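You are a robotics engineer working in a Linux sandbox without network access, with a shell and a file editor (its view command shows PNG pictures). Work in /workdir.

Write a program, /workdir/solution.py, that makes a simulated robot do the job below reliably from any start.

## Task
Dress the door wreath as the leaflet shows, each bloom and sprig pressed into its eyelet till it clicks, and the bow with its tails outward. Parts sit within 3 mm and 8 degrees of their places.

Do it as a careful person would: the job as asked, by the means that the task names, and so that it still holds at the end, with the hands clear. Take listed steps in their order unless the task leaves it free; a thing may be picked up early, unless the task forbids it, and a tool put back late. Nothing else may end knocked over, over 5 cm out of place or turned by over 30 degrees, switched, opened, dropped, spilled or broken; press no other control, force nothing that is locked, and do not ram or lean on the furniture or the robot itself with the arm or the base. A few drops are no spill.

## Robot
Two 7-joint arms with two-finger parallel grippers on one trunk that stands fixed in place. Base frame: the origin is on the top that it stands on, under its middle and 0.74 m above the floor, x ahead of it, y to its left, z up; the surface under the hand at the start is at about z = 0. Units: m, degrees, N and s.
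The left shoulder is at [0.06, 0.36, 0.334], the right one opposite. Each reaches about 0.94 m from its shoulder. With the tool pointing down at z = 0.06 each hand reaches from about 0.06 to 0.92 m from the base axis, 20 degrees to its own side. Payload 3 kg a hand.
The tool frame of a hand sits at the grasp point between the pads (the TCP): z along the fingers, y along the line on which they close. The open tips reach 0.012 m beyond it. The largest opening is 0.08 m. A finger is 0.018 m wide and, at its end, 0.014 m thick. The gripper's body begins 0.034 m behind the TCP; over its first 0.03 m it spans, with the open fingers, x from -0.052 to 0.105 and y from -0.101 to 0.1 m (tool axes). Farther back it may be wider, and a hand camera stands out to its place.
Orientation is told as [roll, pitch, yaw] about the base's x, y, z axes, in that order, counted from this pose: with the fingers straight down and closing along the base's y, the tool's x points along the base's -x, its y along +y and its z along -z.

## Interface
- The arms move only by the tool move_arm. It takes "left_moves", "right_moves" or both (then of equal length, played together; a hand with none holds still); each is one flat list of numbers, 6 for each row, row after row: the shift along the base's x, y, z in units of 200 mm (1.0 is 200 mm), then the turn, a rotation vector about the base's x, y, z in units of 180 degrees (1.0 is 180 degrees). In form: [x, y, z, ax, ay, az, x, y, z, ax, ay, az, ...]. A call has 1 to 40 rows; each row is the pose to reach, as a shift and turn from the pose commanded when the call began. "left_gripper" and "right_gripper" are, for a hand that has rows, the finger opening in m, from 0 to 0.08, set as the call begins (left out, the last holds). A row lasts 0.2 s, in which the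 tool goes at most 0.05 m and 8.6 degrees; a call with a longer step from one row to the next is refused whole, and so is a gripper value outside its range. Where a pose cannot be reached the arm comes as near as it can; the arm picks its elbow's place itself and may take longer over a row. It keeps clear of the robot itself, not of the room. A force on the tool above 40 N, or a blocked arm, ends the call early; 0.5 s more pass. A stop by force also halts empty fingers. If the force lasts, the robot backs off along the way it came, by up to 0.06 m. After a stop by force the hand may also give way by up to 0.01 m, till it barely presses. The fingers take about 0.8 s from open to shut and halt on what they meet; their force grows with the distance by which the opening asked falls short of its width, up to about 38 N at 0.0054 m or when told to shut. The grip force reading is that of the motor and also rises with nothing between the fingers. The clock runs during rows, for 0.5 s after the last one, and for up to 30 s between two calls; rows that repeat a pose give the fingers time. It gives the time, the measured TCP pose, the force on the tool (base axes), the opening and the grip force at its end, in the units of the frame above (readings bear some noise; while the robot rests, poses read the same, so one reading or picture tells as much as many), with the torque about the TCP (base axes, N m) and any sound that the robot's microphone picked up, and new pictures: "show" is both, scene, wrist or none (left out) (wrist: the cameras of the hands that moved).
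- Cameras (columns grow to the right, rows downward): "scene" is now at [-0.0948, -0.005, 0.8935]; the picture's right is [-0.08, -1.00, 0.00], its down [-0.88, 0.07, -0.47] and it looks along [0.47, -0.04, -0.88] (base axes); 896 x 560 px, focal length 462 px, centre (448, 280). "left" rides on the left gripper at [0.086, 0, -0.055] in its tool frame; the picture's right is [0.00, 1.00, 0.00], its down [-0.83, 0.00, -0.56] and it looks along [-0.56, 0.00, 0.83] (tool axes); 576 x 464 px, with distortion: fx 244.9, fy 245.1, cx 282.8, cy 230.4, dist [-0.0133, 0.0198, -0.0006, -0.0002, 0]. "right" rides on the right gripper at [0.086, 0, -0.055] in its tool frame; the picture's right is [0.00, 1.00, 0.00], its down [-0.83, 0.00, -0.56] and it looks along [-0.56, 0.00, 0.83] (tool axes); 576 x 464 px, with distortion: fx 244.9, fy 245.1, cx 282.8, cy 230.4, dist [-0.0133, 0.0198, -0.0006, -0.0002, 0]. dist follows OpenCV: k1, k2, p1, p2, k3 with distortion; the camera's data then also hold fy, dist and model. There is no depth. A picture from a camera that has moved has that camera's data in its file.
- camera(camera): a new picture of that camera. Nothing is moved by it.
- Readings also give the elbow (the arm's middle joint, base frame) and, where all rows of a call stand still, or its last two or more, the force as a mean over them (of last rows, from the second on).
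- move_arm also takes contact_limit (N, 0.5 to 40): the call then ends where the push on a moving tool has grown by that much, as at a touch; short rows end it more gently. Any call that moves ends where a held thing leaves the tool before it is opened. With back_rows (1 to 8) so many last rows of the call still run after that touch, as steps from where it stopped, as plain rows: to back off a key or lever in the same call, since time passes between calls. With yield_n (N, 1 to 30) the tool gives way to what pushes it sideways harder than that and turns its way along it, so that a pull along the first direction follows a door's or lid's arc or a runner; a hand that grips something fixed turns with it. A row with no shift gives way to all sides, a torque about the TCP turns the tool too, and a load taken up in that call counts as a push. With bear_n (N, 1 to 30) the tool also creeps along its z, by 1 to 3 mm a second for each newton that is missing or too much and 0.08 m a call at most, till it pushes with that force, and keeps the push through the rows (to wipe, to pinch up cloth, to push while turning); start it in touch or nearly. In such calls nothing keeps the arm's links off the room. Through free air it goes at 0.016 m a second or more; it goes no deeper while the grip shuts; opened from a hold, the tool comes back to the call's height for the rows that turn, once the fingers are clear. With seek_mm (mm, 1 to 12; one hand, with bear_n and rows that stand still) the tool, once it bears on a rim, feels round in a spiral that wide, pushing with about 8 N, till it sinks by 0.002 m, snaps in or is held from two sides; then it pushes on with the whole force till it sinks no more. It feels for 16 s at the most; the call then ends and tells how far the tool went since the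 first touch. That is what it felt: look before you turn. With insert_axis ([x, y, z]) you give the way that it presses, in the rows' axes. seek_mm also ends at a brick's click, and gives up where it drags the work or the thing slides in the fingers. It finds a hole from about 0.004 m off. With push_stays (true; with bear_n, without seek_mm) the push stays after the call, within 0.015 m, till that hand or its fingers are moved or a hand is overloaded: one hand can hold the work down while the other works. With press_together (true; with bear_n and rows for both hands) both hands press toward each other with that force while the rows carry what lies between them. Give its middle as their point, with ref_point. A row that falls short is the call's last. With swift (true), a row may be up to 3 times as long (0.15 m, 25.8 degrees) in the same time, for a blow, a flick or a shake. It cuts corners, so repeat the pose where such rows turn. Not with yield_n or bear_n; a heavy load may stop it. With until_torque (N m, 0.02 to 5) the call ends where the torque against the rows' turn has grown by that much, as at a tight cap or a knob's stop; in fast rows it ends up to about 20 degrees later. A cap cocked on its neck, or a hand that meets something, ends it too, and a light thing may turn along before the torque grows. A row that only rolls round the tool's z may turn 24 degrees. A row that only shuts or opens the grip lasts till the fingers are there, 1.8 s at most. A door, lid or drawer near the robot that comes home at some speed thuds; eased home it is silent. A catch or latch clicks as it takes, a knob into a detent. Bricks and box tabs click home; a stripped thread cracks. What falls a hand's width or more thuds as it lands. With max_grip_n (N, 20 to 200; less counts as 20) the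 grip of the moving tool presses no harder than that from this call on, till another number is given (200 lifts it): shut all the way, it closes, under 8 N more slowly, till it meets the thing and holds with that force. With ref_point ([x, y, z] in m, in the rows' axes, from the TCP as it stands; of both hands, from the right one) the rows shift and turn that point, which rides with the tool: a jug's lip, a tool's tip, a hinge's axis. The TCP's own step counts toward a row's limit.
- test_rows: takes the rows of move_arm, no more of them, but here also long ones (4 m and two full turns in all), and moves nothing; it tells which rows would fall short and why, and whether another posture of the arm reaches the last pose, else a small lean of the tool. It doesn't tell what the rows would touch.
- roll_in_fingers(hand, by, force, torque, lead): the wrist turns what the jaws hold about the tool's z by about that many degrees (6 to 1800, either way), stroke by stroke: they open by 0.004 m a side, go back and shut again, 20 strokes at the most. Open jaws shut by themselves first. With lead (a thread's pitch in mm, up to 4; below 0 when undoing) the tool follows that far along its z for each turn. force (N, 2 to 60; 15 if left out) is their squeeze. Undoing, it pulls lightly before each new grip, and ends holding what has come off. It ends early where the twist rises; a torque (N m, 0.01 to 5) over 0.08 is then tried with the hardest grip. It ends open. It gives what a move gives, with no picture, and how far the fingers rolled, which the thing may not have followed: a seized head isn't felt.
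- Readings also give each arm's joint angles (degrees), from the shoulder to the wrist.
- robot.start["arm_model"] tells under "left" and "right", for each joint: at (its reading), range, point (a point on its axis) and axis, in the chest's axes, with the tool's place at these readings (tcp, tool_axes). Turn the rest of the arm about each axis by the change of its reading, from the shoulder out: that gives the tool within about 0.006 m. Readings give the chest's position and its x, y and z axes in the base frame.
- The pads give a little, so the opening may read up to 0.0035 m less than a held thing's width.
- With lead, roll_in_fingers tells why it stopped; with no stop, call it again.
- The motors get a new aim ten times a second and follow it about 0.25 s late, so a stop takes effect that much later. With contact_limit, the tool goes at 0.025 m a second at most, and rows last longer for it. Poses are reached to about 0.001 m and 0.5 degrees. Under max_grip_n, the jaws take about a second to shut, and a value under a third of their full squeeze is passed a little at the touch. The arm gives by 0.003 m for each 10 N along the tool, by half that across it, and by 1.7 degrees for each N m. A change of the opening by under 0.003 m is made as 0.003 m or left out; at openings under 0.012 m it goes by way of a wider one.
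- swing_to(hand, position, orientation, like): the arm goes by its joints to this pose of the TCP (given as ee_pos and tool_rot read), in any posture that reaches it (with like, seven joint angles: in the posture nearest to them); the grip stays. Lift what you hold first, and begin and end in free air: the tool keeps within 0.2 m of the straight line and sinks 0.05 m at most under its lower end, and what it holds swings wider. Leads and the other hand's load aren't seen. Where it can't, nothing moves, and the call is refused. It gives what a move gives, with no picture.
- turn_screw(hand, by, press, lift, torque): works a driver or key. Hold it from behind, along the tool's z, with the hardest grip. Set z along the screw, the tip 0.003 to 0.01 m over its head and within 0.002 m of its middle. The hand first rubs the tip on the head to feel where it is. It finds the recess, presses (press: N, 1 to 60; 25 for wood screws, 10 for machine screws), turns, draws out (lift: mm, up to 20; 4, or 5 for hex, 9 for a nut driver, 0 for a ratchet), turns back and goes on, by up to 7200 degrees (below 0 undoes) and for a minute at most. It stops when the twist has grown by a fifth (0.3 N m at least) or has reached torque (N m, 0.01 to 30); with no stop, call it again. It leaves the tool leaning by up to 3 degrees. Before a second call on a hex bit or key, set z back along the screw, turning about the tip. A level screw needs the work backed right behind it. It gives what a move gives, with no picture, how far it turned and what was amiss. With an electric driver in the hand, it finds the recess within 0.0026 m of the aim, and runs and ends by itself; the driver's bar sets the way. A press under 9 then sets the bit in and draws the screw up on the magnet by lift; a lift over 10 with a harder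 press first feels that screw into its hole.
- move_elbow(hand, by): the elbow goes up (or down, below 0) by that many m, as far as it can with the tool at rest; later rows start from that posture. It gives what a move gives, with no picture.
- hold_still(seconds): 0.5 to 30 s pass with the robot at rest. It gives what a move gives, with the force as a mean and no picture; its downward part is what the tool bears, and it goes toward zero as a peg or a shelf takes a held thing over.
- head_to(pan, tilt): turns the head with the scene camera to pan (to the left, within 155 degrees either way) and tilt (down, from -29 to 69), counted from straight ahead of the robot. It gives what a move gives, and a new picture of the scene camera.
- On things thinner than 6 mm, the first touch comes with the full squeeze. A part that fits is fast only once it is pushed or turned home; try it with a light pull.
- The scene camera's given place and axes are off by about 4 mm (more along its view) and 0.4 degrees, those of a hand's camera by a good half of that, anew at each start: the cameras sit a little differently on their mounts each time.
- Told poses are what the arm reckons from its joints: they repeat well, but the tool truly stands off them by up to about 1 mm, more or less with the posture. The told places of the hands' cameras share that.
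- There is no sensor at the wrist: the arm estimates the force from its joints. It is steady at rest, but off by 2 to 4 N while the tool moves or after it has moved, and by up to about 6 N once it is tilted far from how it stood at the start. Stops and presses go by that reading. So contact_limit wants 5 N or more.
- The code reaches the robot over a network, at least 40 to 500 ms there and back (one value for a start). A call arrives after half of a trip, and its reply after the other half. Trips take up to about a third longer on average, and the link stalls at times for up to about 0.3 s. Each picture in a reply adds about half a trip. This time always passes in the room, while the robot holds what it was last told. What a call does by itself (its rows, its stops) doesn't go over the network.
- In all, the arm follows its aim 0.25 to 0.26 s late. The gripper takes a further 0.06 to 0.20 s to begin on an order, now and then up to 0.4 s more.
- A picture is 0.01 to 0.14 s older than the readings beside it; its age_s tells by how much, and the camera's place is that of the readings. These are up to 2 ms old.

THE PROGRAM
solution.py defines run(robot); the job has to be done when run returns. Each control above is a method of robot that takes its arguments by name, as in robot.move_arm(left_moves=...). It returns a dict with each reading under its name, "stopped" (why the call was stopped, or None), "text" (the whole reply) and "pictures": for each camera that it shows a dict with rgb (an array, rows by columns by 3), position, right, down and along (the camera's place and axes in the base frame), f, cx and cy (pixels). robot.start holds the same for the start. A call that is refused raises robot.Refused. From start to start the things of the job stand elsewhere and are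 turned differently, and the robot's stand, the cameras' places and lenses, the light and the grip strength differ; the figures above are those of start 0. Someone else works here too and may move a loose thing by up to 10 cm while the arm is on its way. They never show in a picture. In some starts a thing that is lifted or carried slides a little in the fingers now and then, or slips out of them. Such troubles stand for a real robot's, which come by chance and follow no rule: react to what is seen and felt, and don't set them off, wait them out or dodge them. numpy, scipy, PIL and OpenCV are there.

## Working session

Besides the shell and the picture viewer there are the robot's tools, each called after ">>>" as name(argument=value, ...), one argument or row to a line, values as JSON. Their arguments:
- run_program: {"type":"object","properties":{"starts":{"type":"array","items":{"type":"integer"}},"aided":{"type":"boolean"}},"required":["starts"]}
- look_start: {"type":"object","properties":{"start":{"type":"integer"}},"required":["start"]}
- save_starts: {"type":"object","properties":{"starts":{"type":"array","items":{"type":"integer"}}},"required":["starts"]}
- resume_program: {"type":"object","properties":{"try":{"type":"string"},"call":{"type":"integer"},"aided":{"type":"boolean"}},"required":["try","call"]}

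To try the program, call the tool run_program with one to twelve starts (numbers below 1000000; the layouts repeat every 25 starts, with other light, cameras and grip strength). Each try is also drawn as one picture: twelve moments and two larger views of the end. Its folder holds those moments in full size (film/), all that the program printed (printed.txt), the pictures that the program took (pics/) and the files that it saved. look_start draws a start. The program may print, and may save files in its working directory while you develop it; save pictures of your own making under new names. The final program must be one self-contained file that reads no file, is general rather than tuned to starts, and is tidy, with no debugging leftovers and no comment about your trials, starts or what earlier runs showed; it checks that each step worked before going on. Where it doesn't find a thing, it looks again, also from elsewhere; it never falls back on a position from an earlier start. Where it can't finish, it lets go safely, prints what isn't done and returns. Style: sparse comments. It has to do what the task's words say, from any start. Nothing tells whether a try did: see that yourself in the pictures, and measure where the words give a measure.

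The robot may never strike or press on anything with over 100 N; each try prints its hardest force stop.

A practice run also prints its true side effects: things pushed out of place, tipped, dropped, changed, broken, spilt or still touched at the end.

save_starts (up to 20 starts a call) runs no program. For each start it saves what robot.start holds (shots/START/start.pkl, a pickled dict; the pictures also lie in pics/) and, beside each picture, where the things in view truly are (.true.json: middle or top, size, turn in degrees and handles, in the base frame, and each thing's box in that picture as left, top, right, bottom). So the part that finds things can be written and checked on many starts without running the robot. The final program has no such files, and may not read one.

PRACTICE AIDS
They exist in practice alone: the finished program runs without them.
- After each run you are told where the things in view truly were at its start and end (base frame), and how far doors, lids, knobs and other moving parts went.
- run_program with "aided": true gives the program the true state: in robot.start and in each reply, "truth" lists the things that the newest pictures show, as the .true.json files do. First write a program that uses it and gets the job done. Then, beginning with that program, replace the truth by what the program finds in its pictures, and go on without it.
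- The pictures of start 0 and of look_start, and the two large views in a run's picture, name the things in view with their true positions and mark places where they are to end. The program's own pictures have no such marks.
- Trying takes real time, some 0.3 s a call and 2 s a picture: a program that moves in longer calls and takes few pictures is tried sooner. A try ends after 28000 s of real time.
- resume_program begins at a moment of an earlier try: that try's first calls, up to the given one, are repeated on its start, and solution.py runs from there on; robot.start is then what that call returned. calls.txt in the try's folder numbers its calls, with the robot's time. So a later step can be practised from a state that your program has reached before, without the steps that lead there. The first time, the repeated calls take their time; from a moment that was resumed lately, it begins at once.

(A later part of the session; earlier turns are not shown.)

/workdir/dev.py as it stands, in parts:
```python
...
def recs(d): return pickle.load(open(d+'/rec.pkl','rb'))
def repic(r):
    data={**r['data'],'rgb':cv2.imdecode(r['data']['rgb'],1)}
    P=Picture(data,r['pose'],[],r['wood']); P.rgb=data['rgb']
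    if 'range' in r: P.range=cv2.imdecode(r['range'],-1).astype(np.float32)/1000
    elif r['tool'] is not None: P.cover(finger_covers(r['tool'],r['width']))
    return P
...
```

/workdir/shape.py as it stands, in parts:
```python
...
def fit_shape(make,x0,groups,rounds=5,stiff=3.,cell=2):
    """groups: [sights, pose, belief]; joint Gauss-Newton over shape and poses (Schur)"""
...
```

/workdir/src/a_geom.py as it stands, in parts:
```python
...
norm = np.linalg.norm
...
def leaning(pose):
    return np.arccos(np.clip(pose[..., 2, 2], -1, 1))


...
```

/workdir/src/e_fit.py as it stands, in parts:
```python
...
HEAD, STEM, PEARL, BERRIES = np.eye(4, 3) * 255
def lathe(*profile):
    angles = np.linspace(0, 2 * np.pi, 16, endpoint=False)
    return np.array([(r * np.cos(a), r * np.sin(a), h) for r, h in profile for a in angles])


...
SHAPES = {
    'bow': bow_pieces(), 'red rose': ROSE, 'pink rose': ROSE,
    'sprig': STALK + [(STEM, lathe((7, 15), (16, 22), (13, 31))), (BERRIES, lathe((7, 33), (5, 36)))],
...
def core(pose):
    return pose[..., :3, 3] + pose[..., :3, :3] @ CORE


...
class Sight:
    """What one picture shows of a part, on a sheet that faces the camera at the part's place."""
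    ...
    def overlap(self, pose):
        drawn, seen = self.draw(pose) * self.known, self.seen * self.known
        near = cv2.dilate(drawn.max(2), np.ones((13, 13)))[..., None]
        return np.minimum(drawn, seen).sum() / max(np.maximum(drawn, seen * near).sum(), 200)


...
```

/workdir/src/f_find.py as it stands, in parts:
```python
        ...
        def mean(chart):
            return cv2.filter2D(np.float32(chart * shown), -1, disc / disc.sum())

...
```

```bash
cd /workdir; grep -h "measure\|Setback" runs/024*/dev.txt | cut -c1-130; cat > t.py <<'E'
from shape import *
import sys
def groups(kinds):
    out=[]
    for d in glob.glob('runs/024*')+glob.glob('runs/021*'):
        r=recs(d); last={}
        for x in r:
            for nt in x['notes']:
                if nt[0]=='measure' and nt[1] in kinds and len(nt[3])>=4: last[nt[3][0]]=nt
                if nt[0]=='feel' and nt[1] in kinds and x['n'] and kinds[0]!='pompom':
                    c=core(nt[2]); ray=c-x['pose'][:3,3]; ray/=norm(ray); a=nt[2][:3,2]
                    if len(out)%3==0 or 1: out.append([[Sight(repic(x),nt[1],c,.034,(),.0007)],nt[2],(lambda p,c=c,ray=ray,a=a:np.r_[20000*(core(p)-c)@ray,150*(p[:3,2]-a)])])
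        for nt in last.values():
            up=leaning(nt[2])<.2; z=.006*(nt[2][2,3]>.003)
            out.append([[Sight(repic(r[i]),nt[1],core(nt[2]),.034) for i in nt[3]],nt[2],(lambda p,z=z:np.r_[400*p[:2,2],20000*(p[2,3]-z)]) if up else (lambda p:[0])])
    single=[g for g in out if len(g[0])==1][::4]
    return [g for g in out if len(g[0])>1]+single
def P(x): return np.reshape(x,(-1,2))
st=lambda x:[(STEM,lathe((x[0],0),(x[0],12))),(STEM,lathe((x[1],x[2]),(x[1],15)))]
M={'sprig':(lambda x:st(x)+[(STEM,lathe(*P(x[3:11]))),(BERRIES,lathe(*P(x[11:])))],[2.7,7.8,12,7,15,16,21,16,25,13,30,7,31,8.5,34,5,37]),
 'rose':(lambda x:st(x)+[(HEAD,lathe(*P(x[3:])))],[2.7,7.8,12,9,15,15,21,17.7,28,17.5,32,14,38,9,41]),
 'pompom':(lambda x:st(x)+[(HEAD,lathe(*P(x[3:11]))),(PEARL,lathe(*P(x[11:])))],[2.7,7.8,12,11,15,18,20,17,27,13,33,3.7,34,2.3,36.5])}
ims=[]
for k in M:
    g=groups(['red rose','pink rose'] if k=='rose' else [k]); print(k,len(g))
    x=fit_shape(M[k][0],np.array(M[k][1],float),g,6,stiff=6.); print(np.round(x,1).tolist()); print(np.round([np.mean([s.overlap(a[1]) for s in a[0]]) for a in g],2))
E
time python t.py
```

```text
#31 t85 measure (0.9s) sprig tilt 1 /0 err [ 0.2  0.3 -1.1] at [410 296  30] fits [0.73 0.71 0.86 0.75 0.71] pic 14
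#41 t110 measure (1.0s) red rose tilt 1 /0 err [-0.3  0.2 -0.8] at [413 368  30] fits [0.88 0.89 0.89 0.89 0.92] pic 19
#56 t150 measure (1.0s) pompom tilt 0 /0 err [ 1.1  0.5 -0.4] at [ 335 -325   31] fits [0.81 0.81 0.83 0.84 0.8 ] pic 24
#70 t190 measure (1.0s) pink rose tilt 0 /0 err [-0.9 -0.1 -0.7] at [338 299  30] fits [0.88 0.89 0.89 0.89 0.89] pic 29
#32 t73 measure (0.9s) sprig tilt 1 /0 err [ 0.5  0.4 -1.1] at [412 116  30] fits [0.76 0.76 0.78 0.78 0.77] pic 14
#44 t97 measure (1.0s) red rose tilt 0 /0 err [ 0.4  0.5 -0.4] at [411 188  31] fits [0.93 0.92 0.92 0.92 0.91] pic 19
#54 t120 measure (0.9s) pompom tilt 1 /0 err [ 0.8  0.1 -0.8] at [341  43  30] fits [0.86 0.85 0.85 0.86 0.87] pic 24
#66 t142 measure (1.0s) pink rose tilt 0 /0 err [ 0.6  0.2 -0.3] at [340 115  31] fits [0.91 0.92 0.91 0.92 0.92] pic 29
#33 t74 measure (1.0s) sprig tilt 1 /0 err [ 0.1 -0.4 -0.9] at [411 109  30] fits [0.77 0.78 0.77 0.8  0.77] pic 14
#43 t97 measure (1.0s) red rose tilt 0 /0 err [ 0.3 -0.4 -0.3] at [408 181  31] fits [0.93 0.92 0.92 0.92 0.93] pic 19
#55 t119 measure (1.0s) pompom tilt 1 /0 err [ 0.4 -0.4 -0.6] at [342  34  30] fits [0.87 0.84 0.86 0.85 0.85] pic 24
#65 t142 measure (1.0s) pink rose tilt 0 /0 err [ 0.4 -0.4 -0.2] at [339 106  31] fits [0.92 0.92 0.92 0.92 0.92] pic 29
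#32 t74 measure (0.9s) sprig tilt 1 /0 err [ 0.2  0.3 -1.4] at [412 116  30] fits [0.76 0.77 0.77 0.78 0.76] pic 14
#42 t96 measure (0.9s) red rose tilt 0 /0 err [ 0.5 -0.  -0.4] at [411 188  31] fits [0.91 0.91 0.91 0.92 0.91] pic 19
#52 t118 measure (0.9s) pompom tilt 1 /0 err [ 0.9 -0.1 -1. ] at [341  43  30] fits [0.86 0.84 0.85 0.86 0.84] pic 24
#62 t141 measure (0.9s) pink rose tilt 0 /0 err [ 0.7 -0.3 -0.3] at [340 114  31] fits [0.91 0.91 0.91 0.92 0.91] pic 29
sprig 14
0 7109
1 4273
2 3898
3 3783
4 3780
5 3771
[2.1, 7.3, 12.2, 6.7, 15.4, 16.6, 22.4, 16.2, 25.1, 13.7, 29.9, 8.0, 29.8, 7.0, 33.0, 4.0, 36.2]
[0.81 0.8  0.81 0.81 0.9  0.9  0.81 0.89 0.89 0.88 0.89 0.86 0.81 0.86]
rose 15
0 5756
1 4138
2 4031
3 4007
4 4000
5 3995
[1.4, 7.3, 12.4, 8.8, 15.3, 15.5, 20.5, 18.0, 28.1, 18.3, 32.6, 13.9, 37.5, 8.7, 40.1]
[0.94 0.94 0.93 0.93 0.95 0.94 0.95 0.95 0.93 0.94 0.91 0.92 0.91 0.88 0.9 ]
pompom 6
0 5024
1 2619
2 2282
3 2231
4 2223
5 2219
[2.6, 7.8, 12.0, 11.0, 15.0, 18.9, 19.4, 17.7, 26.6, 12.9, 33.0, 2.0, 34.8, 1.6, 36.0]
[0.89 0.91 0.89 0.9  0.8  0.83]
real	0m13.018s
user	0m20.331s
sys	0m0.130s
```

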